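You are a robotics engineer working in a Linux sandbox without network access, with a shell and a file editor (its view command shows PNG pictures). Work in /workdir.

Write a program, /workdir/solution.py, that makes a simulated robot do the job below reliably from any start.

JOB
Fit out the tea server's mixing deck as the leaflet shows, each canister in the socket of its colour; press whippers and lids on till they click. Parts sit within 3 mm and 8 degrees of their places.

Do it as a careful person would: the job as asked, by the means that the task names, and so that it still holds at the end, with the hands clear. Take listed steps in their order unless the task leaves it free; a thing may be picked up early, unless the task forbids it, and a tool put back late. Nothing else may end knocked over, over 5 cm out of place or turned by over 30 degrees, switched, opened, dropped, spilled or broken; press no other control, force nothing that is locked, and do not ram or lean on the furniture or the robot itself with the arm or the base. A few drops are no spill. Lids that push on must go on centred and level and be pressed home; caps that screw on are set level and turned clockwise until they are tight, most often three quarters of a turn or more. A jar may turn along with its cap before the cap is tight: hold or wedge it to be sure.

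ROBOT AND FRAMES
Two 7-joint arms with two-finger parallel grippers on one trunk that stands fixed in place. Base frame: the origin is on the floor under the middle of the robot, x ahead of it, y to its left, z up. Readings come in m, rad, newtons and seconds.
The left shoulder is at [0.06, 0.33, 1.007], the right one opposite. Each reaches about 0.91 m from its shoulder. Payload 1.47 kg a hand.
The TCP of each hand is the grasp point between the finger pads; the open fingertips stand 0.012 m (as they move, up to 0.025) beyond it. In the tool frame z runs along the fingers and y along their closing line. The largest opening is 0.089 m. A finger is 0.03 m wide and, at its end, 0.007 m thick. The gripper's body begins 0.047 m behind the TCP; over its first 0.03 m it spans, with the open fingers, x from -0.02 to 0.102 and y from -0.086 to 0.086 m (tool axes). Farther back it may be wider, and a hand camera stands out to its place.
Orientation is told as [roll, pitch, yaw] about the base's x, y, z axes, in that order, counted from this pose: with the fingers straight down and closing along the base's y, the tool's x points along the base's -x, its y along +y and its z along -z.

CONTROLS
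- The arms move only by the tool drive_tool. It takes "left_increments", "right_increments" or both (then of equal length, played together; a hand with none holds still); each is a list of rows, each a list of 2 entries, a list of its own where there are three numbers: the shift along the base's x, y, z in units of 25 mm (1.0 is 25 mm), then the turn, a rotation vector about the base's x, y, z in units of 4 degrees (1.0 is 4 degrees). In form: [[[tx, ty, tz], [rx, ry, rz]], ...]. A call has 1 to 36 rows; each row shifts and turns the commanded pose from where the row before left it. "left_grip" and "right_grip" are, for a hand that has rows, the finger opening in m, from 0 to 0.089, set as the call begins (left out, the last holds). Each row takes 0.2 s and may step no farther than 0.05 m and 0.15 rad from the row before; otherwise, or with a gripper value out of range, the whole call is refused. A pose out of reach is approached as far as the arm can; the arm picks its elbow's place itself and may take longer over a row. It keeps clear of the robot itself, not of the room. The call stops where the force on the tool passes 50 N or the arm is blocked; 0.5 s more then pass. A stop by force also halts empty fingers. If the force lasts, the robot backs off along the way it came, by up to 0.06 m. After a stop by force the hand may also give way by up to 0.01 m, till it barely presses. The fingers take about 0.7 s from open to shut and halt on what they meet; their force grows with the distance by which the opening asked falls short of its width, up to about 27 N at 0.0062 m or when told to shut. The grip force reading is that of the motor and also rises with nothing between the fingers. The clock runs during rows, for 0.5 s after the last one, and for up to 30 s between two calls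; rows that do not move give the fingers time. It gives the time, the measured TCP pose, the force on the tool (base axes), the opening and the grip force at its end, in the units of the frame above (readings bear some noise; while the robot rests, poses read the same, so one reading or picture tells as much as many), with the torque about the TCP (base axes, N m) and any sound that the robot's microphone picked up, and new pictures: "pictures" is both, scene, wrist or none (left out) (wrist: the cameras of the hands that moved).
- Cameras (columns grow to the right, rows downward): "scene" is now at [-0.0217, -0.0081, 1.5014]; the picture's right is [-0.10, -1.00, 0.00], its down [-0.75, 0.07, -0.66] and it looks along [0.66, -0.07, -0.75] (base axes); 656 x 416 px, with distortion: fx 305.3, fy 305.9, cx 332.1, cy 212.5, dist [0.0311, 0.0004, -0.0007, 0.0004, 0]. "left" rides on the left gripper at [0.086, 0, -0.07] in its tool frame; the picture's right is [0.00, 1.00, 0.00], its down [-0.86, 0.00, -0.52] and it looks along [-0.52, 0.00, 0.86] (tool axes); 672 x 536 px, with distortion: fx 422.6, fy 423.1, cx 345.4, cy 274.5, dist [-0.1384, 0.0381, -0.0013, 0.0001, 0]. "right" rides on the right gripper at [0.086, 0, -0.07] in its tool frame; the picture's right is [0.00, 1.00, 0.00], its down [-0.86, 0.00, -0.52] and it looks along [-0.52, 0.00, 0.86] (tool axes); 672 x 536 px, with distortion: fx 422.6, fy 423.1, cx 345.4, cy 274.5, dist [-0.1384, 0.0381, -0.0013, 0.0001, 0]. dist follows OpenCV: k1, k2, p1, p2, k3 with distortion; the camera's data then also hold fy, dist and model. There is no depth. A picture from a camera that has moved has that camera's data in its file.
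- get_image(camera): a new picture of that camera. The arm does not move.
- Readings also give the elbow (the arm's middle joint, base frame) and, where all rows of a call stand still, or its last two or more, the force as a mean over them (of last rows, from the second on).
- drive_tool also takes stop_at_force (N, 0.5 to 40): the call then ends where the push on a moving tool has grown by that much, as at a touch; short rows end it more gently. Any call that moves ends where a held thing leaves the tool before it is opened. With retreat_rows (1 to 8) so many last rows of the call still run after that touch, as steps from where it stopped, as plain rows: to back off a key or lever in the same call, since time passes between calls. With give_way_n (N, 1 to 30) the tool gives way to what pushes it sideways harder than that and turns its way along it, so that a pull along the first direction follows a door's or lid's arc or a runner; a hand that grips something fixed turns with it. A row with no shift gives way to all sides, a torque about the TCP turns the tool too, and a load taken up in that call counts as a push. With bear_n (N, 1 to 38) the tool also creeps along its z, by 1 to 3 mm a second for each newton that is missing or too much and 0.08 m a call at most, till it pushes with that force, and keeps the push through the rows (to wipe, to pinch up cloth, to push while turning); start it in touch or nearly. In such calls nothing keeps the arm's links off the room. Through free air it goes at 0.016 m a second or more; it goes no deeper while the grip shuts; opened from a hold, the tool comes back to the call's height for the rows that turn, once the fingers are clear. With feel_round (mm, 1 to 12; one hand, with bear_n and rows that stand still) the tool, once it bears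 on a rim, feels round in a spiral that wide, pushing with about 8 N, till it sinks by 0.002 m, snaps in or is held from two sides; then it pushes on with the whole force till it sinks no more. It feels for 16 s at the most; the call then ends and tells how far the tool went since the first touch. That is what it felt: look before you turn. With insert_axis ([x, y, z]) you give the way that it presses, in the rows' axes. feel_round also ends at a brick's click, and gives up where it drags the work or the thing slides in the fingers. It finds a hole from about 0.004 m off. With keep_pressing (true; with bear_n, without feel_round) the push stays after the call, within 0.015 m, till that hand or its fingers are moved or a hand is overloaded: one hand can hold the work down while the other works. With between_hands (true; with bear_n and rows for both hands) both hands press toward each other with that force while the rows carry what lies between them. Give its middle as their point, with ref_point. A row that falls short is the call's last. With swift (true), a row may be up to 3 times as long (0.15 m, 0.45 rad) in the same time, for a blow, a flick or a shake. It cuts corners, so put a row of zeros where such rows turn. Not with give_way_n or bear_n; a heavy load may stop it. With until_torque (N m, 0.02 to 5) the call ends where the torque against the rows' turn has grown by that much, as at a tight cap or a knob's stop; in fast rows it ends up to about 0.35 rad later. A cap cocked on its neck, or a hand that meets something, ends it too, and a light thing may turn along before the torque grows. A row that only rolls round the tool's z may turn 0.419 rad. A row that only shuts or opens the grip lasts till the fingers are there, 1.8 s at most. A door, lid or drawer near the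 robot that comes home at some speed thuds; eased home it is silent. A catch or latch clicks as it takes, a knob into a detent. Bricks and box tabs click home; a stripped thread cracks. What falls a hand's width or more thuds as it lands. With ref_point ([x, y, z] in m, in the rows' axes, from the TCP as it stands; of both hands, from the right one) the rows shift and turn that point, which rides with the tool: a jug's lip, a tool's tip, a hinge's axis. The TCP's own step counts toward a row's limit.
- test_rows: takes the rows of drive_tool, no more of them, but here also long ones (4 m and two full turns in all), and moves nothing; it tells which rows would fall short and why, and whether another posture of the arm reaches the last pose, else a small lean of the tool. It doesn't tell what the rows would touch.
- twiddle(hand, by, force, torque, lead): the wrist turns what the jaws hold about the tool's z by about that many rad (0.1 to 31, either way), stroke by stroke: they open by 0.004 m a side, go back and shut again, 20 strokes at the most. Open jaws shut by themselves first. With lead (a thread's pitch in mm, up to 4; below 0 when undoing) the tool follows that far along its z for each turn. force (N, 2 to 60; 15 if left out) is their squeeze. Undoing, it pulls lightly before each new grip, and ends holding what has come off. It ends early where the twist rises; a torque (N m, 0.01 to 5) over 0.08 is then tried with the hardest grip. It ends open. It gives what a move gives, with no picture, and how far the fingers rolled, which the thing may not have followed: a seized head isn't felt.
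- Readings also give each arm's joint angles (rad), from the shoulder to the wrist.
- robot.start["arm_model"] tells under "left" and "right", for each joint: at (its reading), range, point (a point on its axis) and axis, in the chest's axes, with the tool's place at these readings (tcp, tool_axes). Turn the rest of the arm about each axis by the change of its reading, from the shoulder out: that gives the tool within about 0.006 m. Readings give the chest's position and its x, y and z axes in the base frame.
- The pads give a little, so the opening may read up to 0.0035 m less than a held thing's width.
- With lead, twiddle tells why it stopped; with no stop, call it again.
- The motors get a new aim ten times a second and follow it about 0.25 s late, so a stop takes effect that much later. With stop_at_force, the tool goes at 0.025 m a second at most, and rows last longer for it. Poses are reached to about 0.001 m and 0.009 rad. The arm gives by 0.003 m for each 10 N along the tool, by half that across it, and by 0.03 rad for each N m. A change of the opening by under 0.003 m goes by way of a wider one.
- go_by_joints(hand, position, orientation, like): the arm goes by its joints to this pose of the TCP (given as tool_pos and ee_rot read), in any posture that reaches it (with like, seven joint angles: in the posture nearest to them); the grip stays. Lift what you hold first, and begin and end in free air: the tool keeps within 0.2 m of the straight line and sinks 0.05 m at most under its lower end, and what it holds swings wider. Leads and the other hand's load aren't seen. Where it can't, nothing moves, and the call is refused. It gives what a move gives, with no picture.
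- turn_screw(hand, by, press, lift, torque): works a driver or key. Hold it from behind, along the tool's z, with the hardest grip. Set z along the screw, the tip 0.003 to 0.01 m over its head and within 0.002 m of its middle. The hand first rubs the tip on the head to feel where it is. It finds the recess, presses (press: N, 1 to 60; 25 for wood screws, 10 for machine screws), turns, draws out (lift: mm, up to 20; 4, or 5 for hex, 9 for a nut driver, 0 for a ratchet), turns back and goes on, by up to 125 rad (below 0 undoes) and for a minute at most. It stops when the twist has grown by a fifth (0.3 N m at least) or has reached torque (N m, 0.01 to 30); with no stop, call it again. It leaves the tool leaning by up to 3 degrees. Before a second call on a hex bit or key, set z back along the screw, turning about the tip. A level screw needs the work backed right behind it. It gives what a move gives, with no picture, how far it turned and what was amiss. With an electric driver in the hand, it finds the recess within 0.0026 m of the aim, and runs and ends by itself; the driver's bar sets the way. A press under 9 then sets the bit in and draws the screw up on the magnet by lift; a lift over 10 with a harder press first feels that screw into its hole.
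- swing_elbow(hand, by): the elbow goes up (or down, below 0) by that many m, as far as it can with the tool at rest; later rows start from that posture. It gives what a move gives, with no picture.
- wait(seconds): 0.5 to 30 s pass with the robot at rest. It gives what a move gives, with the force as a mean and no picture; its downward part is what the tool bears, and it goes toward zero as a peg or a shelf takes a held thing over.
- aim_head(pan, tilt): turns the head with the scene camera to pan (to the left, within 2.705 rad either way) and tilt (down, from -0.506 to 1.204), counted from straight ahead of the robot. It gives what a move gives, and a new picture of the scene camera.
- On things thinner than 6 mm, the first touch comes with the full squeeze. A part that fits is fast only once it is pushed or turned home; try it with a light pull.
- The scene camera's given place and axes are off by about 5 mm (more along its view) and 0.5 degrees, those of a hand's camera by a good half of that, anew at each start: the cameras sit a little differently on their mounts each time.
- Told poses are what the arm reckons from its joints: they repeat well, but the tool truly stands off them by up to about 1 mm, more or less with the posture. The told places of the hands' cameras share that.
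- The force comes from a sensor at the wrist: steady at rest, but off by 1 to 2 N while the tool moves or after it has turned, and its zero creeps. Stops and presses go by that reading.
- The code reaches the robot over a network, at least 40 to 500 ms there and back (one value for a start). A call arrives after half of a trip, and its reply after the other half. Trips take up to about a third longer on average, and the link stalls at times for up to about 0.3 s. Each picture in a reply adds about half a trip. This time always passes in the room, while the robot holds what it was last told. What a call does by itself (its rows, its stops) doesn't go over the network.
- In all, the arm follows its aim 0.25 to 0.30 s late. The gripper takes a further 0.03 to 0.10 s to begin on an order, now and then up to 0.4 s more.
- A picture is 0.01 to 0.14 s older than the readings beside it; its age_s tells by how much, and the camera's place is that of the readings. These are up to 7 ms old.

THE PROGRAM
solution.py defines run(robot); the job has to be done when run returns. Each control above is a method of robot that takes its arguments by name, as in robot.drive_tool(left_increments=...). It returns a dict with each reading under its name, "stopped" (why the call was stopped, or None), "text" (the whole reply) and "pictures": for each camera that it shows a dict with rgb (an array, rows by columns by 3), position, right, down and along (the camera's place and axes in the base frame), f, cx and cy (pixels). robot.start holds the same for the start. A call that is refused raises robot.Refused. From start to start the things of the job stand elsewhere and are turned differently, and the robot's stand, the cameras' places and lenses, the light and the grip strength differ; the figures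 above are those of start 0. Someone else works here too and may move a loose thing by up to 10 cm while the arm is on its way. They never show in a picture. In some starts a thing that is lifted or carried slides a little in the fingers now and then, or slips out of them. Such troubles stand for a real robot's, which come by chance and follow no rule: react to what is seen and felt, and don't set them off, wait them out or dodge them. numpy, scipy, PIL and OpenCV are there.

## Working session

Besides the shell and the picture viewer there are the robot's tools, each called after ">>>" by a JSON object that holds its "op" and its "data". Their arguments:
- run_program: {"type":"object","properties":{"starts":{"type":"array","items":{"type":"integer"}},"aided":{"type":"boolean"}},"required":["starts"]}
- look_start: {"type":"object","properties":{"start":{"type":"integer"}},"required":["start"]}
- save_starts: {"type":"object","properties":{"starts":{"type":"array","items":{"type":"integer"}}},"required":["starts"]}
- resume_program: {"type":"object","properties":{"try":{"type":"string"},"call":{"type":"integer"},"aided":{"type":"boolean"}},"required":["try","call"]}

Start 0 reads:
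time_s: 0.0
left_tool_pos: [0.4127, 0.2982, 1.0995]
left_ee_rot: [-0.002, 0.002, 0.0]
left_wrist_force: [0.0, 0.0, 0.0]
left_ft_torque: [0.0, 0.0, 0.0]
left_finger_gap: 0.089
left_grip_force: 0.0
left_joint angles: [1.407, -0.796, -0.834, 2.019, -0.56, 1.702, -2.473]
left_elbow: [0.0678, 0.519, 1.237]
right_tool_pos: [0.4513, -0.1012, 0.9964]
right_ee_rot: [-0.002, 0.0, -0.002]
right_wrist_force: [0.0, 0.0, 0.0]
right_ft_torque: [0.0, 0.0, 0.0]
right_finger_gap: 0.089
right_grip_force: 0.0
right_joint angles: [0.527, -0.07, 0.002, 2.035, 0.0, 1.178, -2.611]
right_elbow: [0.0868, -0.3139, 1.3029]
chest position: [0.0, 0.0, 1.007]
chest axes: [[1.0, 0.0, 0.0], [0.0, 1.0, 0.0], [0.0, 0.0, 1.0]]
head pan, tilt: [-0.099, 0.846]
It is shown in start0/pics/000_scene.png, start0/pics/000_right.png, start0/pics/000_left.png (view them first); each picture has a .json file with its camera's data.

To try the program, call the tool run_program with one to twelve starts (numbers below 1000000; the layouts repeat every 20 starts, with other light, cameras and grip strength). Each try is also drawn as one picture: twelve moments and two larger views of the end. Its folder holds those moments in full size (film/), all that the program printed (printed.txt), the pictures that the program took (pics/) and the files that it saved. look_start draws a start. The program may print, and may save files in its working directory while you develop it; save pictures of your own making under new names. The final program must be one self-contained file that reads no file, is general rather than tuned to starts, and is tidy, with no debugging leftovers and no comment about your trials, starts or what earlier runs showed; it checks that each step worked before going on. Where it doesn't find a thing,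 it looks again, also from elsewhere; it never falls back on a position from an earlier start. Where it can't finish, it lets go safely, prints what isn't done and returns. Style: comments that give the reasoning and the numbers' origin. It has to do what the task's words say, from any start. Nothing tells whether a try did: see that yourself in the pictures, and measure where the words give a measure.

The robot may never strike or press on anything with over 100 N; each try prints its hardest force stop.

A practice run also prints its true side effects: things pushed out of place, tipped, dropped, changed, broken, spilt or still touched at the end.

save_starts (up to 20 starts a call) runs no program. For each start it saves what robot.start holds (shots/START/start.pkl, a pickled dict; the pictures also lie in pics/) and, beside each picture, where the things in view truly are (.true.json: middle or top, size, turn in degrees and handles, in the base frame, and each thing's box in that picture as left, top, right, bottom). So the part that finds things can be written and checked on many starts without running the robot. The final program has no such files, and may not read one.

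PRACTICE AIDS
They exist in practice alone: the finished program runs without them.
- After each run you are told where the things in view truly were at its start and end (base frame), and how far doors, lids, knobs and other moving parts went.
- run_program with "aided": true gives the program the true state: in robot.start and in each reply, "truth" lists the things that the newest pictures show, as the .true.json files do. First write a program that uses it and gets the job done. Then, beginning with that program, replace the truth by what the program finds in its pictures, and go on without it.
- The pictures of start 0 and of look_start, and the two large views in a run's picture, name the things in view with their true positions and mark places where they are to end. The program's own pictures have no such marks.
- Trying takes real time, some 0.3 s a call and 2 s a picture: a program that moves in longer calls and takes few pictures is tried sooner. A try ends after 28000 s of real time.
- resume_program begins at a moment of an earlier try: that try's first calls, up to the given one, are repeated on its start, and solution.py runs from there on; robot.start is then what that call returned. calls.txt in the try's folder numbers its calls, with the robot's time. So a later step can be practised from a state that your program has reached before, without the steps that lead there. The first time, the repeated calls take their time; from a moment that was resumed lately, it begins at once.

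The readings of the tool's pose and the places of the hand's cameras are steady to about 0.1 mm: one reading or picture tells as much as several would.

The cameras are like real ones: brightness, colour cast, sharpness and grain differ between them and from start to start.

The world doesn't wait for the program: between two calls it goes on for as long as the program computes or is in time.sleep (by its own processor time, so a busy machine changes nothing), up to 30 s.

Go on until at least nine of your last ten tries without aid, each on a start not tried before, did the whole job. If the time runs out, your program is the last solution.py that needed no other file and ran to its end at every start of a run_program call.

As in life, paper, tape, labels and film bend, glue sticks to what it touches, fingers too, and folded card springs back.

```bash
cd /workdir; ls -laR . | head -50; cat start0/pics/*.json; nproc; free -g; python3 -V
```

```text
.:
total 16
drwxr-xr-x  4 agent agent 4096 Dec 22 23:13 .
drwxr-xr-x 22 root  root  4096 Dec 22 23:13 ..
drwxr-xr-x  2 agent agent 4096 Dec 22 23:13 pics
drwxr-xr-x  3 agent agent 4096 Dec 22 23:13 start0

./pics:
total 8
drwxr-xr-x 2 agent agent 4096 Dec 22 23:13 .
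drwxr-xr-x 4 agent agent 4096 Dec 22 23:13 ..

./start0:
total 12
drwxr-xr-x 3 agent agent 4096 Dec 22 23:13 .
drwxr-xr-x 4 agent agent 4096 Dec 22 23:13 ..
drwxr-xr-x 2 agent agent 4096 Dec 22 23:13 pics

./start0/pics:
total 1428
drwxr-xr-x 2 agent agent   4096 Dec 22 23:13 .
drwxr-xr-x 3 agent agent   4096 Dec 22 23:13 ..
-rw-r--r-- 1 agent agent    274 Jan  1  1970 000_left.json
-rw-r--r-- 1 agent agent 530985 Jan  1  1970 000_left.png
-rw-r--r-- 1 agent agent    272 Jan  1  1970 000_right.json
-rw-r--r-- 1 agent agent 489454 Jan  1  1970 000_right.png
-rw-r--r-- 1 agent agent    279 Jan  1  1970 000_scene.json
-rw-r--r-- 1 agent agent 414775 Jan  1  1970 000_scene.png
{"position": [0.3274, 0.2975, 1.1695], "right": [-0.0006, 1.0, 0.0002], "down": [0.8575, 0.0005, 0.5145], "along": [0.5145, 0.0006, -0.8575], "f": 422.6, "cx": 345.4, "cy": 274.5, "fy": 423.1, "dist": [-0.1384, 0.0381, -0.0013, 0.0001, 0], "model": "radial", "age_s": 0.051}{"position": [0.3648, -0.1018, 1.065], "right": [0.0008, 1.0, 0.0007], "down": [0.8566, -0.0011, 0.516], "along": [0.516, 0.0001, -0.8566], "f": 422.6, "cx": 345.4, "cy": 274.5, "fy": 423.1, "dist": [-0.1384, 0.0381, -0.0013, 0.0001, 0], "model": "radial", "age_s": 0.038}{"position": [-0.0217, -0.0081, 1.5014], "right": [-0.0993, -0.9951, 0.0], "down": [-0.7455, 0.0744, -0.6624], "along": [0.6591, -0.0658, -0.7492], "f": 305.3, "cx": 332.1, "cy": 212.5, "fy": 305.9, "dist": [0.0311, 0.0004, -0.0007, 0.0004, 0], "model": "radial", "age_s": 0.049}2
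               total        used        free      shared  buff/cache   available
Mem:               3           0           3           0           0           3
Swap:              0           0           0
Python 3.13.15
```

View /workdir/start0/pics/000_scene.png

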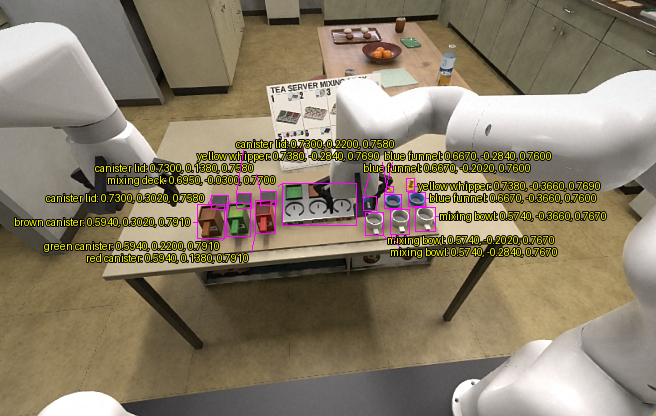

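View /workdir/start0/pics/000_right.png

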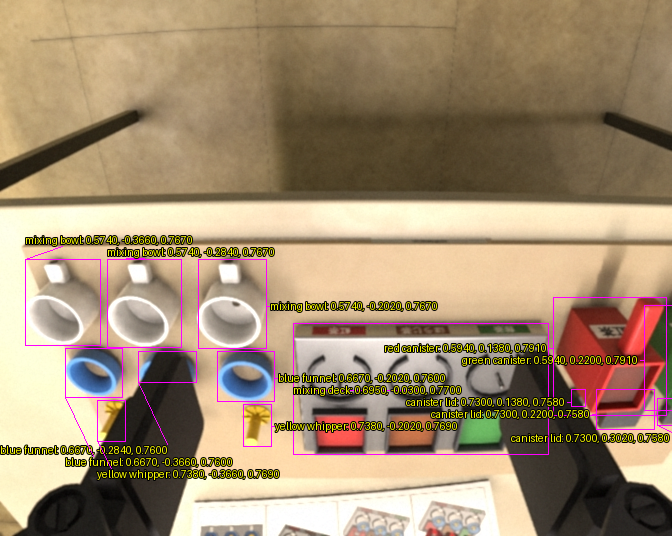

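View /workdir/start0/pics/000_left.png

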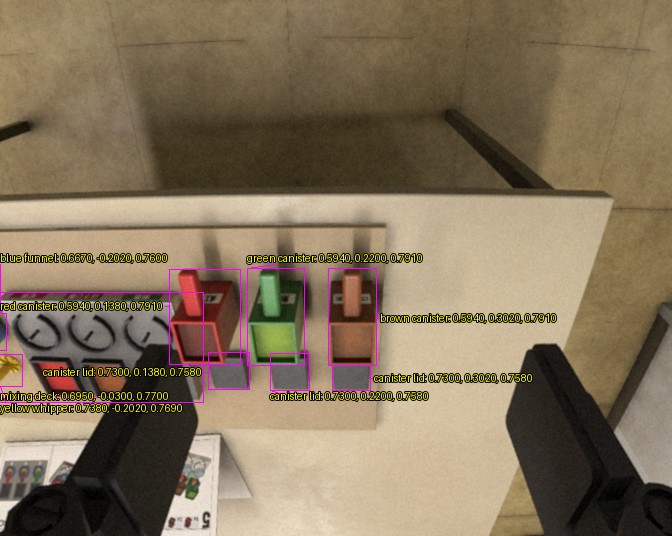

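>>> {"op": "save_starts", "data": {"starts": [0,1,2,3,4,5,6,7,8,9,10,11,12,13,14,15,16,17,18,19]}}

```text
shots/0: start.pkl, pics/000_scene.true.json, pics/000_right.true.json, pics/000_left.true.json
shots/1: start.pkl, pics/000_scene.true.json, pics/000_right.true.json, pics/000_left.true.json
shots/2: start.pkl, pics/000_scene.true.json, pics/000_right.true.json, pics/000_left.true.json
shots/3: start.pkl, pics/000_scene.true.json, pics/000_right.true.json, pics/000_left.true.json
shots/4: start.pkl, pics/000_scene.true.json, pics/000_right.true.json, pics/000_left.true.json
shots/5: start.pkl, pics/000_scene.true.json, pics/000_right.true.json, pics/000_left.true.json
shots/6: start.pkl, pics/000_scene.true.json, pics/000_right.true.json, pics/000_left.true.json
shots/7: start.pkl, pics/000_scene.true.json, pics/000_right.true.json, pics/000_left.true.json
shots/8: start.pkl, pics/000_scene.true.json, pics/000_right.true.json, pics/000_left.true.json
shots/9: start.pkl, pics/000_scene.true.json, pics/000_right.true.json, pics/000_left.true.json
shots/10: start.pkl, pics/000_scene.true.json, pics/000_right.true.json, pics/000_left.true.json
shots/11: start.pkl, pics/000_scene.true.json, pics/000_right.true.json, pics/000_left.true.json
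shots/12: start.pkl, pics/000_scene.true.json, pics/000_right.true.json, pics/000_left.true.json
shots/13: start.pkl, pics/000_scene.true.json, pics/000_right.true.json, pics/000_left.true.json
shots/14: start.pkl, pics/000_scene.true.json, pics/000_right.true.json, pics/000_left.true.json
shots/15: start.pkl, pics/000_scene.true.json, pics/000_right.true.json, pics/000_left.true.json
shots/16: start.pkl, pics/000_scene.true.json, pics/000_right.true.json, pics/000_left.true.json
shots/17: start.pkl, pics/000_scene.true.json, pics/000_right.true.json, pics/000_left.true.json
shots/18: start.pkl, pics/000_scene.true.json, pics/000_right.true.json, pics/000_left.true.json
shots/19: start.pkl, pics/000_scene.true.json, pics/000_right.true.json, pics/000_left.true.json
```

>>> {"op": "look_start", "data": {"start": 1}}

```text
time_s: 0.0
left_tool_pos: [0.3836, 0.259, 1.0581]
left_ee_rot: [0.0, 0.0, 0.0]
left_wrist_force: [0.0, 0.0, 0.0]
left_ft_torque: [0.0, 0.0, 0.0]
left_finger_gap: 0.0887
left_grip_force: 0.1
left_joint angles: [0.6, -0.532, -0.295, 2.248, -0.15, 1.408, -2.773]
left_elbow: [-0.0179, 0.4021, 1.2852]
right_tool_pos: [0.3699, -0.1288, 1.0967]
right_ee_rot: [0.002, 0.0, -0.002]
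right_wrist_force: [0.0, 0.0, 0.0]
right_ft_torque: [0.0, 0.0, 0.0]
right_finger_gap: 0.0887
right_grip_force: 0.1
right_joint angles: [1.031, -0.394, -0.361, 2.028, -0.134, 1.485, -2.431]
right_elbow: [0.0419, -0.397, 1.2959]
chest position: [-0.0001, 0.0, 1.0071]
chest axes: [[1.0, 0.0, 0.0], [0.0, 1.0, 0.0], [0.0, 0.0, 1.0]]
head pan, tilt: [-0.037, 0.703]
pictures: runs/002_start1/pics/000_scene.png, runs/002_start1/pics/000_right.png, runs/002_start1/pics/000_left.png
```

```bash
cd /workdir; cat shots/0/pics/000_scene.true.json; echo; python3 -c "
import pickle
s=pickle.load(open('shots/0/start.pkl','rb'))
for k,v in s.items():
    if k!='pictures': print(k, v)
for k,v in s['pictures'].items():
    print(k, {a:b for a,b in v.items() if a!='rgb'})
"; pip list 2>/dev/null
```

```text
{"time_s": 0.0, "things": [{"name": "mixing deck", "centre": [0.695, -0.03, 0.77], "size": [0.24, 0.17, 0.04], "yaw": -90.0, "tilt": 0, "foot_top_z": [0.75, 0.79], "box": [282, 183, 356, 225]}, {"name": "mixing bowl", "centre": [0.574, -0.202, 0.767], "size": [0.054, 0.072, 0.034], "yaw": -90.0, "tilt": 0, "foot_top_z": [0.75, 0.784], "box": [365, 212, 383, 235]}, {"name": "blue funnel", "centre": [0.667, -0.202, 0.76], "size": [0.054, 0.054, 0.02], "yaw": -90.0, "tilt": 0, "foot_top_z": [0.75, 0.77], "box": [363, 196, 376, 210]}, {"name": "green canister", "centre": [0.594, 0.22, 0.791], "size": [0.048, 0.109, 0.082], "yaw": -90.0, "tilt": 0, "foot_top_z": [0.75, 0.832], "box": [226, 203, 250, 236]}, {"name": "mixing bowl", "centre": [0.574, -0.284, 0.767], "size": [0.054, 0.072, 0.034], "yaw": -90.0, "tilt": 0, "foot_top_z": [0.75, 0.784], "box": [390, 209, 409, 234]}, {"name": "blue funnel", "centre": [0.667, -0.284, 0.76], "size": [0.054, 0.054, 0.02], "yaw": -90.0, "tilt": 0, "foot_top_z":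 [0.75, 0.77], "box": [384, 194, 401, 208]}, {"name": "brown canister", "centre": [0.594, 0.302, 0.791], "size": [0.048, 0.109, 0.082], "yaw": -90.0, "tilt": 0, "foot_top_z": [0.75, 0.832], "box": [197, 204, 224, 238]}, {"name": "mixing bowl", "centre": [0.574, -0.366, 0.767], "size": [0.054, 0.072, 0.034], "yaw": -90.0, "tilt": 0, "foot_top_z": [0.75, 0.784], "box": [415, 207, 435, 231]}, {"name": "blue funnel", "centre": [0.667, -0.366, 0.76], "size": [0.054, 0.054, 0.02], "yaw": -90.0, "tilt": 0, "foot_top_z": [0.75, 0.77], "box": [408, 192, 425, 206]}, {"name": "red canister", "centre": [0.594, 0.138, 0.791], "size": [0.048, 0.109, 0.082], "yaw": -90.0, "tilt": 0, "foot_top_z": [0.75, 0.832], "box": [255, 200, 275, 233]}, {"name": "yellow whipper", "centre": [0.738, -0.202, 0.769], "size": [0.032, 0.032, 0.039], "yaw": -90.0, "tilt": 0, "foot_top_z": [0.75, 0.789]}, {"name": "canister lid", "centre": [0.73, 0.138, 0.758], "size": [0.048, 0.058, 0.016], "yaw": -90.0, "tilt": 0, "foot_top_z": [0.75, 0.766], "box": [260, 191, 276, 205]}, {"name": "yellow whipper", "centre": [0.738, -0.284, 0.769], "size": [0.032, 0.032, 0.039], "yaw": -90.0, "tilt": 0, "foot_top_z": [0.75, 0.789], "box": [386, 186, 393, 192]}, {"name": "canister lid", "centre": [0.73, 0.22, 0.758], "size": [0.048, 0.058, 0.016], "yaw": -90.0, "tilt": 0, "foot_top_z": [0.75, 0.766], "box": [236, 193, 251, 208]}, {"name": "yellow whipper", "centre": [0.738, -0.366, 0.769], "size": [0.032, 0.032, 0.039], "yaw": -90.0, "tilt": 0, "foot_top_z": [0.75, 0.789], "box": [406, 178, 414, 191]}, {"name": "canister lid", "centre": [0.73, 0.302, 0.758], "size": [0.048, 0.058, 0.016], "yaw": -90.0, "tilt": 0, "foot_top_z": [0.75, 0.766], "box": [211, 195, 228, 209]}]}
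stopped None
text time_s: 0.0
left_tool_pos: [0.4127, 0.2982, 1.0995]
left_ee_rot: [-0.002, 0.002, 0.0]
left_wrist_force: [0.0, 0.0, 0.0]
left_ft_torque: [0.0, 0.0, 0.0]
left_finger_gap: 0.089
left_grip_force: 0.0
left_joint angles: [1.407, -0.796, -0.834, 2.019, -0.56, 1.702, -2.473]
left_elbow: [0.0678, 0.519, 1.237]
right_tool_pos: [0.4513, -0.1012, 0.9964]
right_ee_rot: [-0.002, 0.0, -0.002]
right_wrist_force: [0.0, 0.0, 0.0]
right_ft_torque: [0.0, 0.0, 0.0]
right_finger_gap: 0.089
right_grip_force: 0.0
right_joint angles: [0.527, -0.07, 0.002, 2.035, 0.0, 1.178, -2.611]
right_elbow: [0.0868, -0.3139, 1.3029]
chest position: [0.0, 0.0, 1.007]
chest axes: [[1.0, 0.0, 0.0], [0.0, 1.0, 0.0], [0.0, 0.0, 1.0]]
head pan, tilt: [-0.099, 0.846]
time_s 0.0
left_tool_pos [0.4127, 0.2982, 1.0995]
left_ee_rot [-0.002, 0.002, 0.0]
left_wrist_force [0.0, 0.0, 0.0]
left_ft_torque [0.0, 0.0, 0.0]
left_finger_gap 0.089
left_grip_force 0.0
left_joint angles [1.407, -0.796, -0.834, 2.019, -0.56, 1.702, -2.473]
left_elbow [0.0678, 0.519, 1.237]
right_tool_pos [0.4513, -0.1012, 0.9964]
right_ee_rot [-0.002, 0.0, -0.002]
right_wrist_force [0.0, 0.0, 0.0]
right_ft_torque [0.0, 0.0, 0.0]
right_finger_gap 0.089
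right_grip_force 0.0
right_joint angles [0.527, -0.07, 0.002, 2.035, 0.0, 1.178, -2.611]
right_elbow [0.0868, -0.3139, 1.3029]
chest position [0.0, 0.0, 1.007]
chest axes [[1.0, 0.0, 0.0], [0.0, 1.0, 0.0], [0.0, 0.0, 1.0]]
head pan, tilt [-0.099, 0.846]
arm_model {'left': {'at': [1.40726, -0.7957, -0.83427, 2.01865, -0.56025, 1.7017, -2.47261], 'range': [[-3.05433, 3.05433], [-2.02458, 2.05949], [-3.05433, 3.05433], [-0.05236, 3.15905], [-3.05433, 3.05433], [-1.65806, 3.10669], [-3.05433, 3.05433]], 'point': [[0.06, 0.33, 0.0], [0.06, 0.33, 0.0], [0.0259, 0.5365, 0.205], [0.0683, 0.5185, 0.2302], [0.3538, 0.3457, 0.3396], [0.3538, 0.3457, 0.3396], [0.4132, 0.2984, 0.2425]], 'axis': [[0.0, 0.0, -1.0], [0.9867, 0.1628, 0.0], [0.1163, -0.7048, -0.6998], [0.5784, 0.6208, -0.5292], [-0.7781, 0.6146, -0.1295], [0.6201, 0.7845, -0.0027], [0.0025, 0.0015, 1.0]], 'slides': [False, False, False, False, False, False, False], 'tcp': [0.4128, 0.2982, 0.0927], 'tool_axes': [[-1.0, 0.0, 0.0025], [0.0, 1.0, -0.0015], [-0.0025, -0.0015, -1.0]]}, 'right': {'at': [0.52709, -0.07016, 0.00227, 2.0347, -0.00052, 1.17845, -2.61084], 'range': [[-3.05433, 3.05433], [-2.02458, 2.05949], [-3.05433, 3.05433], [-0.05236, 3.15905], [-3.05433, 3.05433], [-1.65806, 3.10669], [-3.05433, 3.05433]], 'point': [[0.06, -0.33, 0.0], [0.06, -0.33, 0.0], [0.0422, -0.3403, 0.2923], [0.0874, -0.3139, 0.296], [0.3861, -0.1392, 0.2362], [0.3861, -0.1392, 0.2362], [0.4516, -0.1009, 0.1391]], 'axis': [[0.0, 0.0, 1.0], [-0.503, 0.8643, 0.0], [-0.0606, -0.0353, 0.9975], [-0.5049, 0.8632, -0.0002], [0.7972, 0.4663, -0.3836], [-0.5051, 0.8631, -0.0006], [-0.0008, -0.0011, -1.0]], 'slides': [False, False, False, False, False, False, False], 'tcp': [0.4515, -0.1011, -0.0107], 'tool_axes': [[-1.0, 0.0012, 0.0008], [0.0012,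 1.0, -0.0011], [-0.0008, -0.0011, -1.0]]}}
scene {'position': array([-0.0217, -0.0081,  1.5014]), 'right': array([-0.0993, -0.9951,  0.    ]), 'down': array([-0.7455,  0.0744, -0.6624]), 'along': array([ 0.6591, -0.0658, -0.7492]), 'f': 305.3, 'cx': 332.1, 'cy': 212.5, 'fy': 305.9, 'dist': array([ 0.0311,  0.0004, -0.0007,  0.0004,  0.    ]), 'model': 'radial', 'age_s': 0.049}
right {'position': array([ 0.3648, -0.1018,  1.065 ]), 'right': array([8.e-04, 1.e+00, 7.e-04]), 'down': array([ 0.8566, -0.0011,  0.516 ]), 'along': array([ 5.160e-01,  1.000e-04, -8.566e-01]), 'f': 422.6, 'cx': 345.4, 'cy': 274.5, 'fy': 423.1, 'dist': array([-1.384e-01,  3.810e-02, -1.300e-03,  1.000e-04,  0.000e+00]), 'model': 'radial', 'age_s': 0.038}
left {'position': array([0.3274, 0.2975, 1.1695]), 'right': array([-6.e-04,  1.e+00,  2.e-04]), 'down': array([8.575e-01, 5.000e-04, 5.145e-01]), 'along': array([ 5.145e-01,  6.000e-04, -8.575e-01]), 'f': 422.6, 'cx': 345.4, 'cy': 274.5, 'fy': 423.1, 'dist': array([-1.384e-01,  3.810e-02, -1.300e-03,  1.000e-04,  0.000e+00]), 'model': 'radial', 'age_s': 0.051}
```

View /workdir/runs/002_start1/pics/000_scene.png

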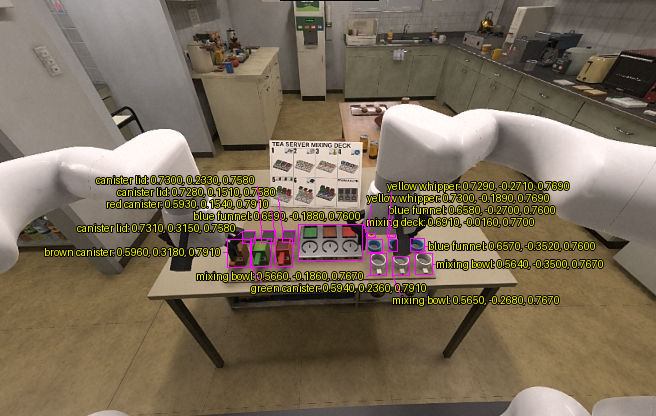

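```bash
cd /workdir; cat > tab.py <<'E'
import json,pickle,numpy as np
for s in range(20):
    T={}
    for c in ['scene','left','right']:
        for t in json.load(open(f'shots/{s}/pics/000_{c}.true.json'))['things']:
            T[(t['name'],tuple(t['centre']))]=t
    st=pickle.load(open(f'shots/{s}/start.pkl','rb'))
    print('== start',s,len(T),st['left_tool_pos'],st['right_tool_pos'],st['head pan, tilt'],st['chest position'])
    d=[t for t in T.values() if t['name']=='mixing deck'][0]
    a=np.radians(d['yaw']+90);R=np.array([[np.cos(a),np.sin(a)],[-np.sin(a),np.cos(a)]])
    print('  deck',d['centre'],d['yaw'],d['size'])
    out=[]
    for k,t in sorted(T.items()):
        if t is d: continue
        p=R@(np.array(t['centre'][:2])-d['centre'][:2])
        out.append(f"{t['name'].replace('canister','c').replace('mixing ','').replace('blue ','').replace('yellow ','')}({p[0]*1e3:.0f},{p[1]*1e3:.0f},{t['yaw']-d['yaw']:.0f})")
    print('  ',' '.join(out))
E
python3 tab.py; python3 -c "import numpy,scipy,cv2,PIL;print(numpy.__version__,scipy.__version__,cv2.__version__,PIL.__version__)"; python3 -c "import matplotlib" ; which gcc g++ cc
```

```text
== start 0 16 [0.4127, 0.2982, 1.0995] [0.4513, -0.1012, 0.9964] [-0.099, 0.846] [0.0, 0.0, 1.007]
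  deck [0.695, -0.03, 0.77] -90.0 [0.24, 0.17, 0.04]
   funnel(-28,-336,0) funnel(-28,-254,0) funnel(-28,-172,0) brown c(-101,332,0) c lid(35,168,0) c lid(35,250,0) c lid(35,332,0) green c(-101,250,0) bowl(-121,-336,0) bowl(-121,-254,0) bowl(-121,-172,0) red c(-101,168,0) whipper(43,-336,0) whipper(43,-254,0) whipper(43,-172,0)
== start 1 16 [0.3836, 0.259, 1.0581] [0.3699, -0.1288, 1.0967] [-0.037, 0.703] [-0.0001, 0.0, 1.0071]
  deck [0.691, -0.016, 0.77] -91.0 [0.24, 0.17, 0.04]
   funnel(-28,-337,0) funnel(-29,-255,0) funnel(-29,-173,0) brown c(-101,332,0) c lid(34,168,0) c lid(35,250,0) c lid(34,332,0) green c(-101,250,0) bowl(-121,-336,0) bowl(-122,-254,0) bowl(-122,-172,0) red c(-101,168,0) whipper(43,-336,0) whipper(42,-254,0) whipper(42,-172,0)
== start 2 16 [0.3854, 0.2561, 1.0797] [0.3869, -0.0646, 1.068] [0.045, 0.86] [-0.0001, -0.0001, 1.0069]
  deck [0.689, -0.025, 0.77] -91.0 [0.24, 0.17, 0.04]
   funnel(-27,-337,0) funnel(-28,-255,0) funnel(-28,-173,0) brown c(-100,331,0) c lid(35,168,0) c lid(36,250,0) c lid(35,332,0) green c(-100,249,0) bowl(-120,-336,0) bowl(-121,-254,0) bowl(-121,-172,0) red c(-100,167,0) whipper(44,-336,0) whipper(43,-254,0) whipper(43,-172,0)
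== start 3 16 [0.3824, 0.2607, 1.0666] [0.3946, -0.5507, 1.0894] [0.091, 0.885] [-0.0, 0.0001, 1.0069]
  deck [0.689, -0.006, 0.77] -92.0 [0.24, 0.17, 0.04]
   funnel(-27,-336,0) funnel(-27,-254,0) funnel(-28,-172,0) brown c(-101,332,0) c lid(35,168,0) c lid(34,250,0) c lid(34,332,0) green c(-101,250,0) bowl(-120,-336,0) bowl(-120,-254,0) bowl(-121,-172,0) red c(-101,168,0) whipper(44,-336,0) whipper(44,-254,0) whipper(43,-172,0)
== start 4 16 [0.3906, 0.2483, 1.0454] [0.3843, -0.0744, 1.061] [0.035, 0.867] [-0.0, 0.0001, 1.0069]
  deck [0.685, -0.033, 0.77] -89.0 [0.24, 0.17, 0.04]
   funnel(-27,-173,0) funnel(-27,-255,0) funnel(-27,-337,0) brown c(-101,332,0) c lid(34,331,0) c lid(34,249,0) c lid(35,167,0) green c(-101,250,0) bowl(-120,-173,0) bowl(-120,-255,0) bowl(-120,-337,0) red c(-101,168,0) whipper(44,-172,0) whipper(44,-254,0) whipper(44,-336,0)
== start 5 16 [0.4216, 0.1907, 1.0112] [0.4653, -0.6497, 1.0079] [-0.082, 0.853] [-0.0, 0.0001, 1.0069]
  deck [0.69, -0.063, 0.77] -90.0 [0.24, 0.17, 0.04]
   funnel(-28,-172,0) funnel(-27,-336,0) funnel(-27,-254,0) brown c(-102,332,0) c lid(34,168,0) c lid(34,250,0) c lid(34,332,0) green c(-102,250,0) bowl(-121,-172,0) bowl(-120,-336,0) bowl(-120,-254,0) red c(-101,168,0) whipper(43,-172,0) whipper(44,-336,0) whipper(44,-254,0)
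== start 6 16 [0.4321, 0.2691, 1.0461] [0.47, -0.6434, 0.9959] [0.003, 0.857] [-0.0002, -0.0001, 1.007]
  deck [0.69, -0.053, 0.77] -91.0 [0.24, 0.17, 0.04]
   funnel(-29,-336,0) funnel(-30,-254,0) funnel(-29,-172,0) brown c(-100,332,0) c lid(35,169,0) c lid(36,251,0) c lid(35,333,0) green c(-100,251,0) bowl(-122,-335,0) bowl(-123,-253,0) bowl(-122,-171,0) red c(-100,169,0) whipper(42,-335,0) whipper(41,-253,0) whipper(42,-171,0)
== start 7 16 [0.388, 0.2527, 1.0866] [0.451, -0.1054, 1.0093] [0.01, 0.848] [0.0001, 0.0, 1.0071]
  deck [0.689, -0.049, 0.77] -90.0 [0.24, 0.17, 0.04]
   funnel(-28,-336,0) funnel(-28,-254,0) funnel(-28,-172,0) brown c(-101,332,0) c lid(35,168,0) c lid(35,250,0) c lid(35,332,0) green c(-101,250,0) bowl(-121,-336,0) bowl(-121,-254,0) bowl(-121,-172,0) red c(-101,168,0) whipper(43,-336,0) whipper(43,-254,0) whipper(43,-172,0)
== start 8 16 [0.35, 0.1745, 1.1013] [0.3798, -0.098, 1.0976] [-0.014, 0.846] [-0.0001, -0.0003, 1.0072]
  deck [0.698, -0.043, 0.77] -91.0 [0.24, 0.17, 0.04]
   funnel(-26,-336,0) funnel(-27,-254,0) funnel(-27,-171,0) brown c(-102,331,0) c lid(34,169,0) c lid(34,251,0) c lid(33,333,0) green c(-101,249,0) bowl(-119,-336,0) bowl(-120,-254,0) bowl(-120,-172,0) red c(-101,167,0) whipper(45,-335,0) whipper(44,-253,0) whipper(44,-171,0)
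== start 9 16 [0.4348, 0.2742, 1.0765] [0.393, -0.5523, 1.0837] [-0.038, 0.838] [0.0, -0.0001, 1.0071]
  deck [0.684, -0.01, 0.77] -89.0 [0.24, 0.17, 0.04]
   funnel(-29,-173,0) funnel(-29,-255,0) funnel(-29,-337,0) brown c(-100,332,0) c lid(36,331,0) c lid(35,249,0) c lid(35,167,0) green c(-101,250,0) bowl(-122,-172,0) bowl(-122,-254,0) bowl(-122,-336,0) red c(-100,168,0) whipper(42,-172,0) whipper(42,-254,0) whipper(42,-336,0)
== start 10 16 [0.4181, 0.1983, 1.017] [0.4519, -0.1, 1.0385] [-0.15, 0.866] [0.0001, 0.0, 1.0069]
  deck [0.682, -0.055, 0.77] -90.0 [0.24, 0.17, 0.04]
   funnel(-27,-172,0) funnel(-26,-336,0) funnel(-26,-254,0) brown c(-104,332,0) c lid(32,333,0) c lid(33,169,0) c lid(33,251,0) green c(-103,250,0) bowl(-120,-173,0) bowl(-119,-336,0) bowl(-119,-254,0) red c(-102,168,0) whipper(44,-171,0) whipper(45,-335,0) whipper(45,-253,0)
== start 11 16 [0.4345, 0.3113, 0.9956] [0.3744, -0.1157, 1.0949] [-0.049, 0.841] [0.0002, 0.0001, 1.0071]
  deck [0.692, -0.01, 0.77] -91.0 [0.24, 0.17, 0.04]
   funnel(-26,-337,0) funnel(-27,-255,0) funnel(-27,-172,0) brown c(-103,331,0) c lid(34,168,0) c lid(34,250,0) c lid(33,332,0) green c(-102,249,0) bowl(-119,-337,0) bowl(-120,-255,0) bowl(-120,-173,0) red c(-102,167,0) whipper(45,-336,0) whipper(44,-254,0) whipper(44,-172,0)
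== start 12 16 [0.472, 0.2091, 0.992] [0.4709, -0.6422, 0.995] [-0.262, 0.824] [-0.0001, 0.0001, 1.0069]
  deck [0.69, -0.051, 0.77] -90.0 [0.24, 0.17, 0.04]
   funnel(-29,-336,0) funnel(-29,-254,0) funnel(-29,-172,0) brown c(-99,332,0) c lid(36,168,0) c lid(36,250,0) c lid(36,332,0) green c(-100,250,0) bowl(-122,-335,0) bowl(-122,-253,0) bowl(-122,-171,0) red c(-100,168,0) whipper(42,-336,0) whipper(42,-254,0) whipper(42,-172,0)
== start 13 16 [0.4495, 0.2798, 1.0129] [0.3854, -0.0696, 1.083] [-0.086, 0.84] [-0.0, 0.0001, 1.0069]
  deck [0.693, -0.035, 0.77] -91.0 [0.24, 0.17, 0.04]
   funnel(-26,-337,0) funnel(-27,-255,0) funnel(-27,-172,0) brown c(-102,331,0) c lid(34,168,0) c lid(34,250,0) c lid(33,332,0) green c(-101,249,0) bowl(-119,-337,0) bowl(-120,-255,0) bowl(-120,-173,0) red c(-101,167,0) whipper(45,-336,0) whipper(44,-254,0) whipper(44,-172,0)
== start 14 16 [0.4157, 0.2039, 1.0383] [0.385, -0.5627, 1.0875] [-0.003, 0.85] [-0.0001, -0.0, 1.0069]
  deck [0.687, -0.032, 0.77] -90.0 [0.24, 0.17, 0.04]
   funnel(-29,-336,0) funnel(-29,-254,0) funnel(-28,-172,0) brown c(-99,333,0) c lid(36,168,0) c lid(36,250,0) c lid(37,332,0) green c(-99,251,0) bowl(-122,-335,0) bowl(-122,-253,0) bowl(-121,-171,0) red c(-100,169,0) whipper(42,-336,0) whipper(42,-254,0) whipper(43,-172,0)
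== start 15 16 [0.4129, 0.2093, 1.036] [0.4777, -0.6323, 1.006] [-0.026, 0.841] [-0.0002, -0.0, 1.007]
  deck [0.683, -0.037, 0.77] -91.0 [0.24, 0.17, 0.04]
   funnel(-27,-336,0) funnel(-28,-254,0) funnel(-27,-171,0) brown c(-101,332,0) c lid(35,169,0) c lid(35,251,0) c lid(34,333,0) green c(-101,250,0) bowl(-120,-336,0) bowl(-121,-254,0) bowl(-120,-172,0) red c(-101,168,0) whipper(44,-335,0) whipper(43,-253,0) whipper(44,-171,0)
== start 16 16 [0.3913, 0.247, 1.1009] [0.458, -0.0682, 1.0082] [0.024, 0.853] [-0.0002, -0.0002, 1.0069]
  deck [0.686, -0.004, 0.77] -90.0 [0.24, 0.17, 0.04]
   funnel(-29,-336,0) funnel(-29,-254,0) funnel(-28,-172,0) brown c(-99,333,0) c lid(36,168,0) c lid(37,250,0) c lid(37,332,0) green c(-99,251,0) bowl(-122,-335,0) bowl(-122,-253,0) bowl(-121,-171,0) red c(-99,169,0) whipper(42,-336,0) whipper(42,-254,0) whipper(43,-172,0)
== start 17 16 [0.4611, 0.2421, 1.0644] [0.4795, -0.6301, 1.0175] [-0.096, 0.852] [0.0002, -0.0001, 1.0071]
  deck [0.695, -0.03, 0.77] -90.0 [0.24, 0.17, 0.04]
   funnel(-28,-336,0) funnel(-28,-254,0) funnel(-28,-172,0) brown c(-101,332,0) c lid(35,168,0) c lid(35,250,0) c lid(35,332,0) green c(-101,250,0) bowl(-121,-336,0) bowl(-121,-254,0) bowl(-121,-172,0) red c(-101,168,0) whipper(43,-336,0) whipper(43,-254,0) whipper(43,-172,0)
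== start 18 16 [0.3505, 0.1747, 1.1025] [0.4518, -0.099, 1.0057] [0.035, 0.845] [-0.0002, -0.0, 1.0069]
  deck [0.687, -0.032, 0.77] -89.0 [0.24, 0.17, 0.04]
   funnel(-27,-172,0) funnel(-26,-254,0) funnel(-26,-336,0) brown c(-102,332,0) c lid(33,332,0) c lid(33,250,0) c lid(34,168,0) green c(-102,250,0) bowl(-120,-173,0) bowl(-119,-255,0) bowl(-119,-337,0) red c(-101,168,0) whipper(44,-172,0) whipper(45,-254,0) whipper(45,-336,0)
== start 19 16 [0.4195, 0.1958, 1.0647] [0.4287, -0.1739, 0.9976] [-0.054, 0.829] [0.0001, 0.0, 1.0069]
  deck [0.691, -0.072, 0.77] -90.0 [0.24, 0.17, 0.04]
   beige work board(0,0,0) funnel(-28,-336,0) funnel(-28,-254,0) funnel(-28,-172,0) brown c(-101,332,0) c lid(35,168,0) c lid(35,250,0) c lid(35,332,0) green c(-101,250,0) bowl(-121,-336,0) bowl(-121,-254,0) bowl(-121,-172,0) red c(-101,168,0) whipper(43,-254,0) whipper(43,-172,0)
2.3.5 1.16.1 4.12.0 12.3.0Traceback (most recent call last):
  File "<string>", line 1, in <module>
    import matplotlib
ModuleNotFoundError: No module named 'matplotlib'
which: no gcc in (/usr/local/sbin:/usr/local/bin:/usr/sbin:/usr/bin:/sbin:/bin)
which: no g++ in (/usr/local/sbin:/usr/local/bin:/usr/sbin:/usr/bin:/sbin:/bin)
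which: no cc in (/usr/local/sbin:/usr/local/bin:/usr/sbin:/usr/bin:/sbin:/bin)
```

```bash
cd /workdir; python3 -c "
from PIL import Image
import pickle
W=Image.new('RGB',(5*400,4*260))
for s in range(20):
    st=pickle.load(open(f'shots/{s}/start.pkl','rb'))
    im=Image.fromarray(st['pictures']['scene']['rgb']).crop((128,70,528,330))
    W.paste(im,((s%5)*400,(s//5)*260))
W.save('pics/all_scene.png')
"
```

```text
(no output)
```

View /workdir/pics/all_scene.png

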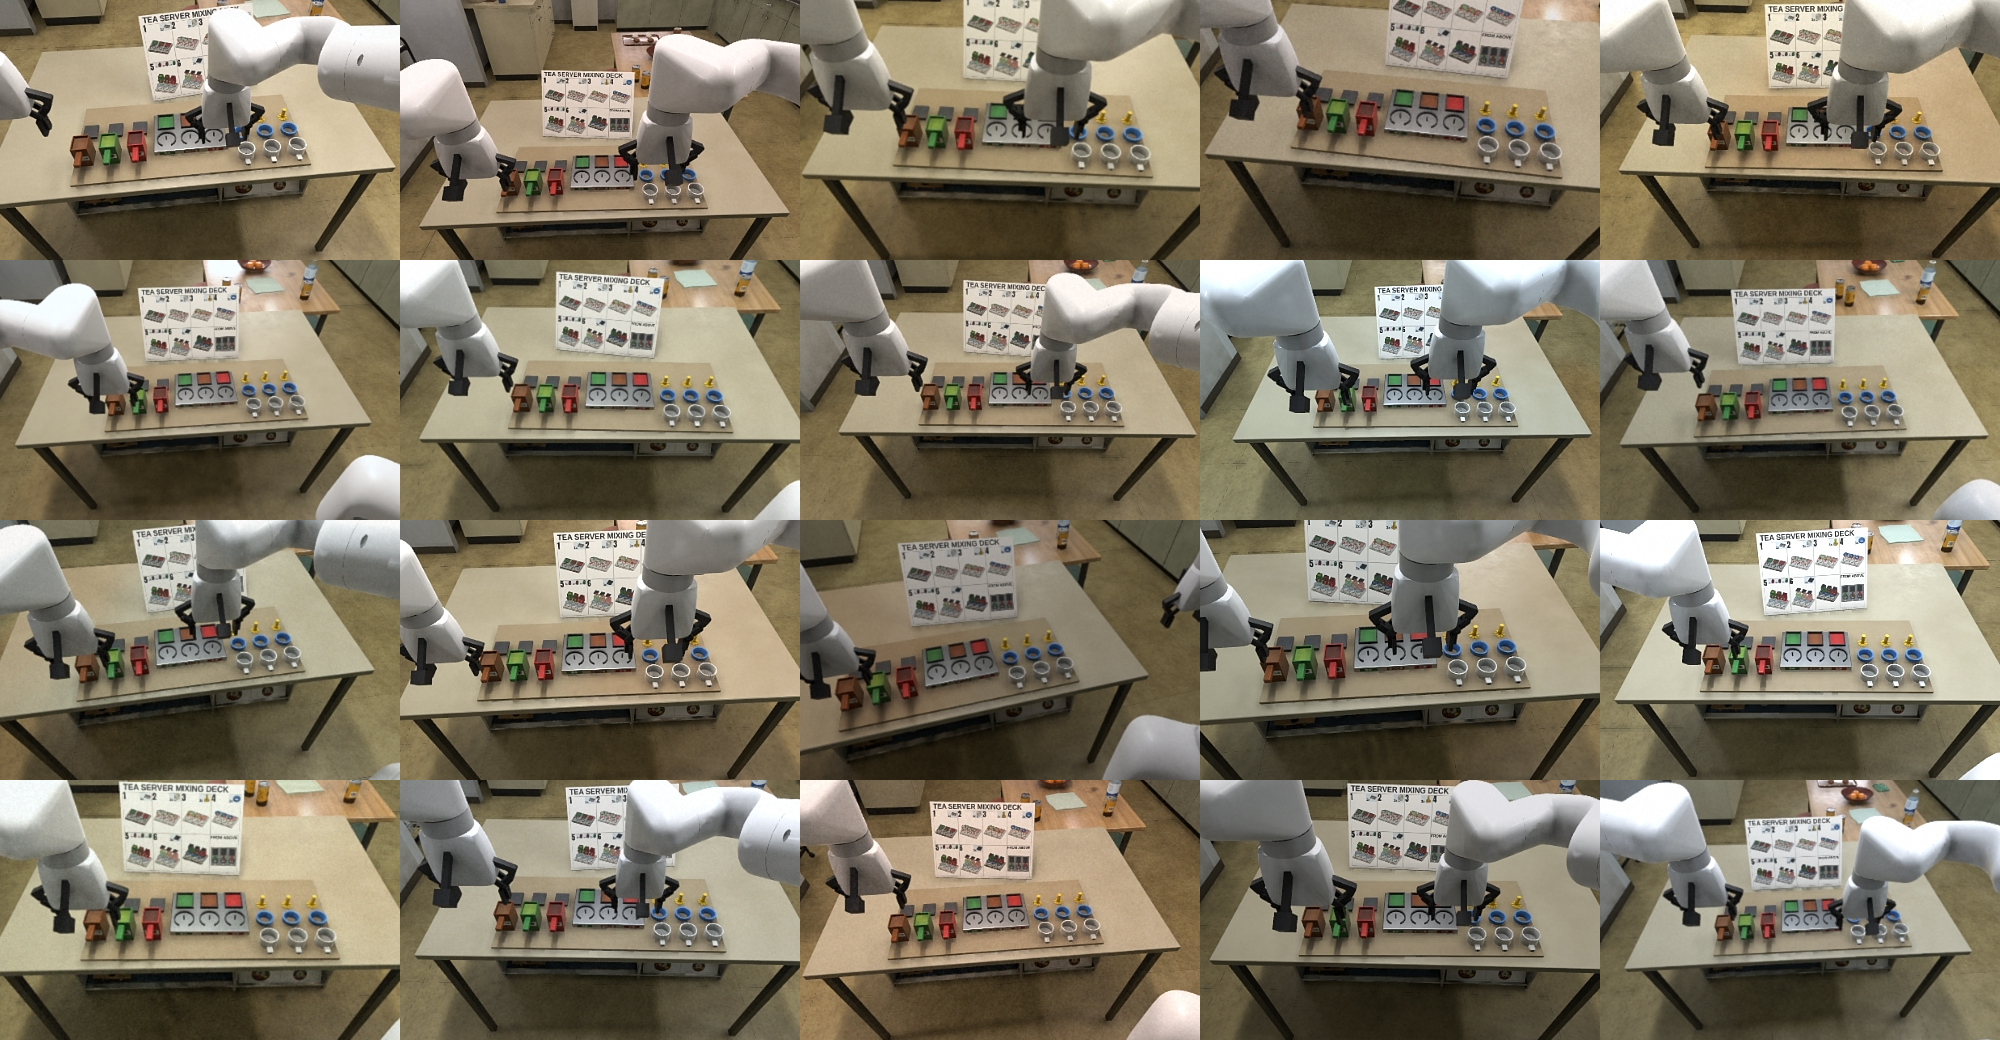

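```bash
mkdir -p /workdir/dev; cd /workdir; cat > dev/base.py <<'E'
import numpy as np, cv2, time, pickle
from scipy.spatial.transform import Rotation as Rot
DOWN = np.diag([-1.0, 1.0, -1.0])
def rpy(r=0,p=0,y=0):
    return Rot.from_euler('xyz',[r,p,y],degrees=True).as_matrix()@DOWN
class Arm:
    def __init__(s, robot, side):
        s.robot, s.side = robot, side
        s.take(robot.start); s.p=s.mp.copy(); s.R=s.mR.copy()
    def take(s, r):
        s.r=r
        s.mp=np.array(r[s.side+'_tool_pos']); s.mR=Rot.from_euler('xyz',r[s.side+'_ee_rot']).as_matrix()@DOWN
        s.F=np.array(r[s.side+'_wrist_force']); s.gap=r[s.side+'_finger_gap']
    def rows(s,p,R,step=0.04,rstep=0.13,p0=None,R0=None):
        p0=s.p if p0 is None else p0; R0=s.R if R0 is None else R0
        d=np.array(p)-p0; w=Rot.from_matrix(R@R0.T).as_rotvec()
        n=max(1,int(np.ceil(max(np.linalg.norm(d)/step,np.linalg.norm(w)/rstep))))
        return [[(d/n/0.025).tolist(),(np.degrees(w)/n/4).tolist()]]*n
    def go(s,p=None,R=None,grip=None,step=0.04,still=0,pic=None,**kw):
        p=s.p if p is None else np.array(p,float); R=s.R if R is None else R
        rows=s.rows(p,R,step)+[[[0,0,0],[0,0,0]]]*still
        while rows:
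            a={s.side+'_increments':rows[:36]}; rows=rows[36:]
            if grip is not None: a[s.side+'_grip']=grip
            if pic and not rows: a['pictures']=pic
            r=s.robot.drive_tool(**a,**kw); s.take(r)
            if r['stopped']: break
        s.p,s.R=p,R
        if r['stopped']:
            s.p,s.R=s.mp.copy(),s.mR.copy()
        print(s.side,'t',r['time_s'],'aim',p.round(4),'err mm',((s.mp-p)*1e3).round(1),'rot',np.degrees(Rot.from_matrix(s.mR@R.T).as_rotvec()).round(2),'F',s.F,'gap',s.gap,'stop',r['stopped'],'snd',r.get('sound'))
        return r
E
cat dev/base.py > solution.py; cat >> solution.py <<'E'
def run(robot):
    L=Arm(robot,'left'); R=Arm(robot,'right')
    L.go([0.40,0.40,1.05],rpy())
    r=R.go([0.5,-0.1,1.05],rpy(0,-20,0),pic='both'); print(r['text'])
    R.go([0.68,-0.05,1.0],rpy(0,-35,0),pic='wrist')
    R.go([0.76,-0.05,0.98],rpy(0,-35,0),pic='wrist')
    R.go([0.80,-0.11,0.97],rpy(0,-35,0),pic='wrist')
    R.go([0.80,0.02,0.97],rpy(0,-35,0),pic='wrist')
    R.go([0.66,-0.03,0.90],rpy(0,0,0),pic='wrist')
    R.go([0.64,-0.03,0.84],rpy(0,0,0),pic='wrist')
    R.go([0.64,-0.284,0.86],rpy(0,0,0),pic='wrist')
    R.go([0.56,-0.284,0.83],rpy(0,0,0),pic='wrist')
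    R.go([0.66,-0.284,0.83],rpy(0,0,0),pic='wrist')
    R.go([0.72,-0.284,0.83],rpy(0,0,0),pic='wrist')
    R.go([0.5,-0.35,1.0],rpy(0,0,0))
    L.go([0.57,0.22,0.92],rpy(0,0,0),pic='wrist')
    L.go([0.60,0.22,0.88],rpy(0,0,0),pic='wrist')
    L.go([0.72,0.22,0.92],rpy(0,0,0),pic='wrist')
E
```

```text
(no output)
```

>>> {"op": "run_program", "data": {"starts": [0], "aided": true}}

```text
start 0: the program ran to its end; ended at 27 s after 16 calls; force stops 0; side effects: none; picture: runs/003_start0/film.png
truly, at the start (base frame, m): mixing deck middle [0.695, -0.03, 0.77], turned -90.0 degrees; mixing bowl middle [0.574, -0.202, 0.767], turned -90.0 degrees; blue funnel middle [0.667, -0.202, 0.76], turned -90.0 degrees; green canister middle [0.594, 0.22, 0.791], turned -90.0 degrees; mixing bowl middle [0.574, -0.284, 0.767], turned -90.0 degrees; blue funnel middle [0.667, -0.284, 0.76], turned -90.0 degrees; brown canister middle [0.594, 0.302, 0.791], turned -90.0 degrees; mixing bowl middle [0.574, -0.366, 0.767], turned -90.0 degrees; blue funnel middle [0.667, -0.366, 0.76], turned -90.0 degrees; red canister middle [0.594, 0.138, 0.791], turned -90.0 degrees; yellow whipper middle [0.738, -0.202, 0.769], turned -90.0 degrees; canister lid middle [0.73, 0.138, 0.758], turned -90.0 degrees; yellow whipper middle [0.738, -0.284, 0.769], turned -90.0 degrees; canister lid middle [0.73, 0.22, 0.758], turned -90.0 degrees; yellow whipper middle [0.738, -0.366, 0.769], turned -90.0 degrees; canister lid middle [0.73, 0.302, 0.758], turned -90.0 degrees
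truly, at the end (base frame, m): mixing deck middle [0.695, -0.03, 0.77], turned -90.0 degrees; mixing bowl middle [0.574, -0.202, 0.767], turned -90.0 degrees; blue funnel middle [0.667, -0.202, 0.76], turned -90.0 degrees; green canister middle [0.594, 0.22, 0.791], turned -90.0 degrees; mixing bowl middle [0.574, -0.284, 0.767], turned -90.0 degrees; blue funnel middle [0.667, -0.284, 0.76], turned -90.0 degrees; brown canister middle [0.594, 0.302, 0.791], turned -90.0 degrees; mixing bowl middle [0.574, -0.366, 0.767], turned -90.0 degrees; blue funnel middle [0.667, -0.366, 0.76], turned -90.0 degrees; red canister middle [0.594, 0.138, 0.791], turned -90.0 degrees; yellow whipper middle [0.738, -0.202, 0.769], turned -90.0 degrees; canister lid middle [0.73, 0.138, 0.758], turned -90.0 degrees; yellow whipper middle [0.738, -0.284, 0.769], turned -90.0 degrees; canister lid middle [0.73, 0.22, 0.758], turned -90.0 degrees; yellow whipper middle [0.738, -0.366, 0.769], turned -90.0 degrees; canister lid middle [0.73, 0.302, 0.758], turned -90.0 degrees
.1]
left_ft_torque: [-0.01, 0.02, 0.0]
left_finger_gap: 0.089
left_grip_force: 0.0
left_joint angles: [1.23, -1.002, -0.892, 2.168, -0.721, 1.707, -2.618]
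left_elbow: [0.0221, 0.56, 1.193]
right_tool_pos: [0.5002, -0.1001, 1.0504]
right_ee_rot: [-0.002, -0.346, 0.0]
right_wrist_force: [0.1, 0.3, -0.1]
right_ft_torque: [-0.06, -0.02, -0.02]
right_finger_gap: 0.089
right_grip_force: 0.1
right_joint angles: [0.513, -0.166, 0.035, 2.08, -0.215, 0.941, -2.491]
right_elbow: [0.0619, -0.3269, 1.305]
right joints allow a turn about the tool's z of: [5.585, -0.524]
chest position: [0.0, 0.0, 1.007]
chest axes: [[1.0, 0.0, 0.0], [0.0, 1.0, 0.0], [0.0, 0.0, 1.0]]
head pan, tilt: [-0.099, 0.846]
right t 4.2 aim [ 0.68 -0.05  1.  ] err mm [0.3 0.7 0.7] rot [-0.    0.11  0.17] F [0.1 0.7 0.7] gap 0.089 stop None snd None
right t 5.5 aim [ 0.76 -0.05  0.98] err mm [-0.2  0.   0.3] rot [0.05 0.11 0.32] F [0.  0.7 0.6] gap 0.089 stop None snd None
right t 6.6 aim [ 0.8  -0.11  0.97] err mm [0.  0.  0.1] rot [ 0.05 -0.01  0.03] F [0.2 0.8 0.1] gap 0.089 stop None snd None
right t 8.2 aim [0.8  0.02 0.97] err mm [-0.2  0.  -0.8] rot [ 0.   -0.01  0.  ] F [ 0.4  1.  -0.1] gap 0.089 stop None snd None
right t 10.1 aim [ 0.66 -0.03  0.9 ] err mm [-0.1  0.3 -0.2] rot [ 0.   -0.11  0.11] F [ 0.1  0.1 -0.1] gap 0.089 stop None snd None
right t 11.3 aim [ 0.64 -0.03  0.84] err mm [-0.1  0.1  0. ] rot [ 0.   -0.11  0.11] F [ 0.3 -0.4  0.3] gap 0.089 stop None snd None
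right t 14.1 aim [ 0.64  -0.284  0.86 ] err mm [-0.1  0.7  0.6] rot [ 0.   -0.11  0.11] F [0.5 0.1 0.2] gap 0.089 stop None snd None
right t 15.6 aim [ 0.56  -0.284  0.83 ] err mm [0.2 1.  0.5] rot [ 0.   -0.11  0.11] F [0.3 0.1 0.2] gap 0.089 stop None snd None
right t 17.6 aim [ 0.66  -0.284  0.83 ] err mm [ 0.2 -0.1  1.3] rot [ 0.   -0.11  0.11] F [0.2 0.1 0.2] gap 0.089 stop None snd None
right t 18.7 aim [ 0.72  -0.284  0.83 ] err mm [ 0.2 -0.1  0.8] rot [-0.    0.11  0.11] F [0.3 0.  0.3] gap 0.089 stop None snd None
right t 21.9 aim [ 0.5  -0.35  1.  ] err mm [0.9 1.8 1.2] rot [0.11 0.11 0.29] F [0.4 0.1 0.2] gap 0.089 stop None snd None
left t 24.0 aim [0.57 0.22 0.92] err mm [ 0.7  0.  -0.2] rot [-0.    0.29  0.11] F [0.2 0.  0.1] gap 0.089 stop None snd None
left t 25.0 aim [0.6  0.22 0.88] err mm [ 0.8  0.4 -0.3] rot [-0.    0.23  0.11] F [0.1 0.2 0. ] gap 0.089 stop None snd None
left t 26.5 aim [0.72 0.22 0.92] err mm [ 0.2 -0.1 -0.2] rot [-0.17  0.29  0.  ] F [-0.1  0.3  0.1] gap 0.089 stop None snd None
```

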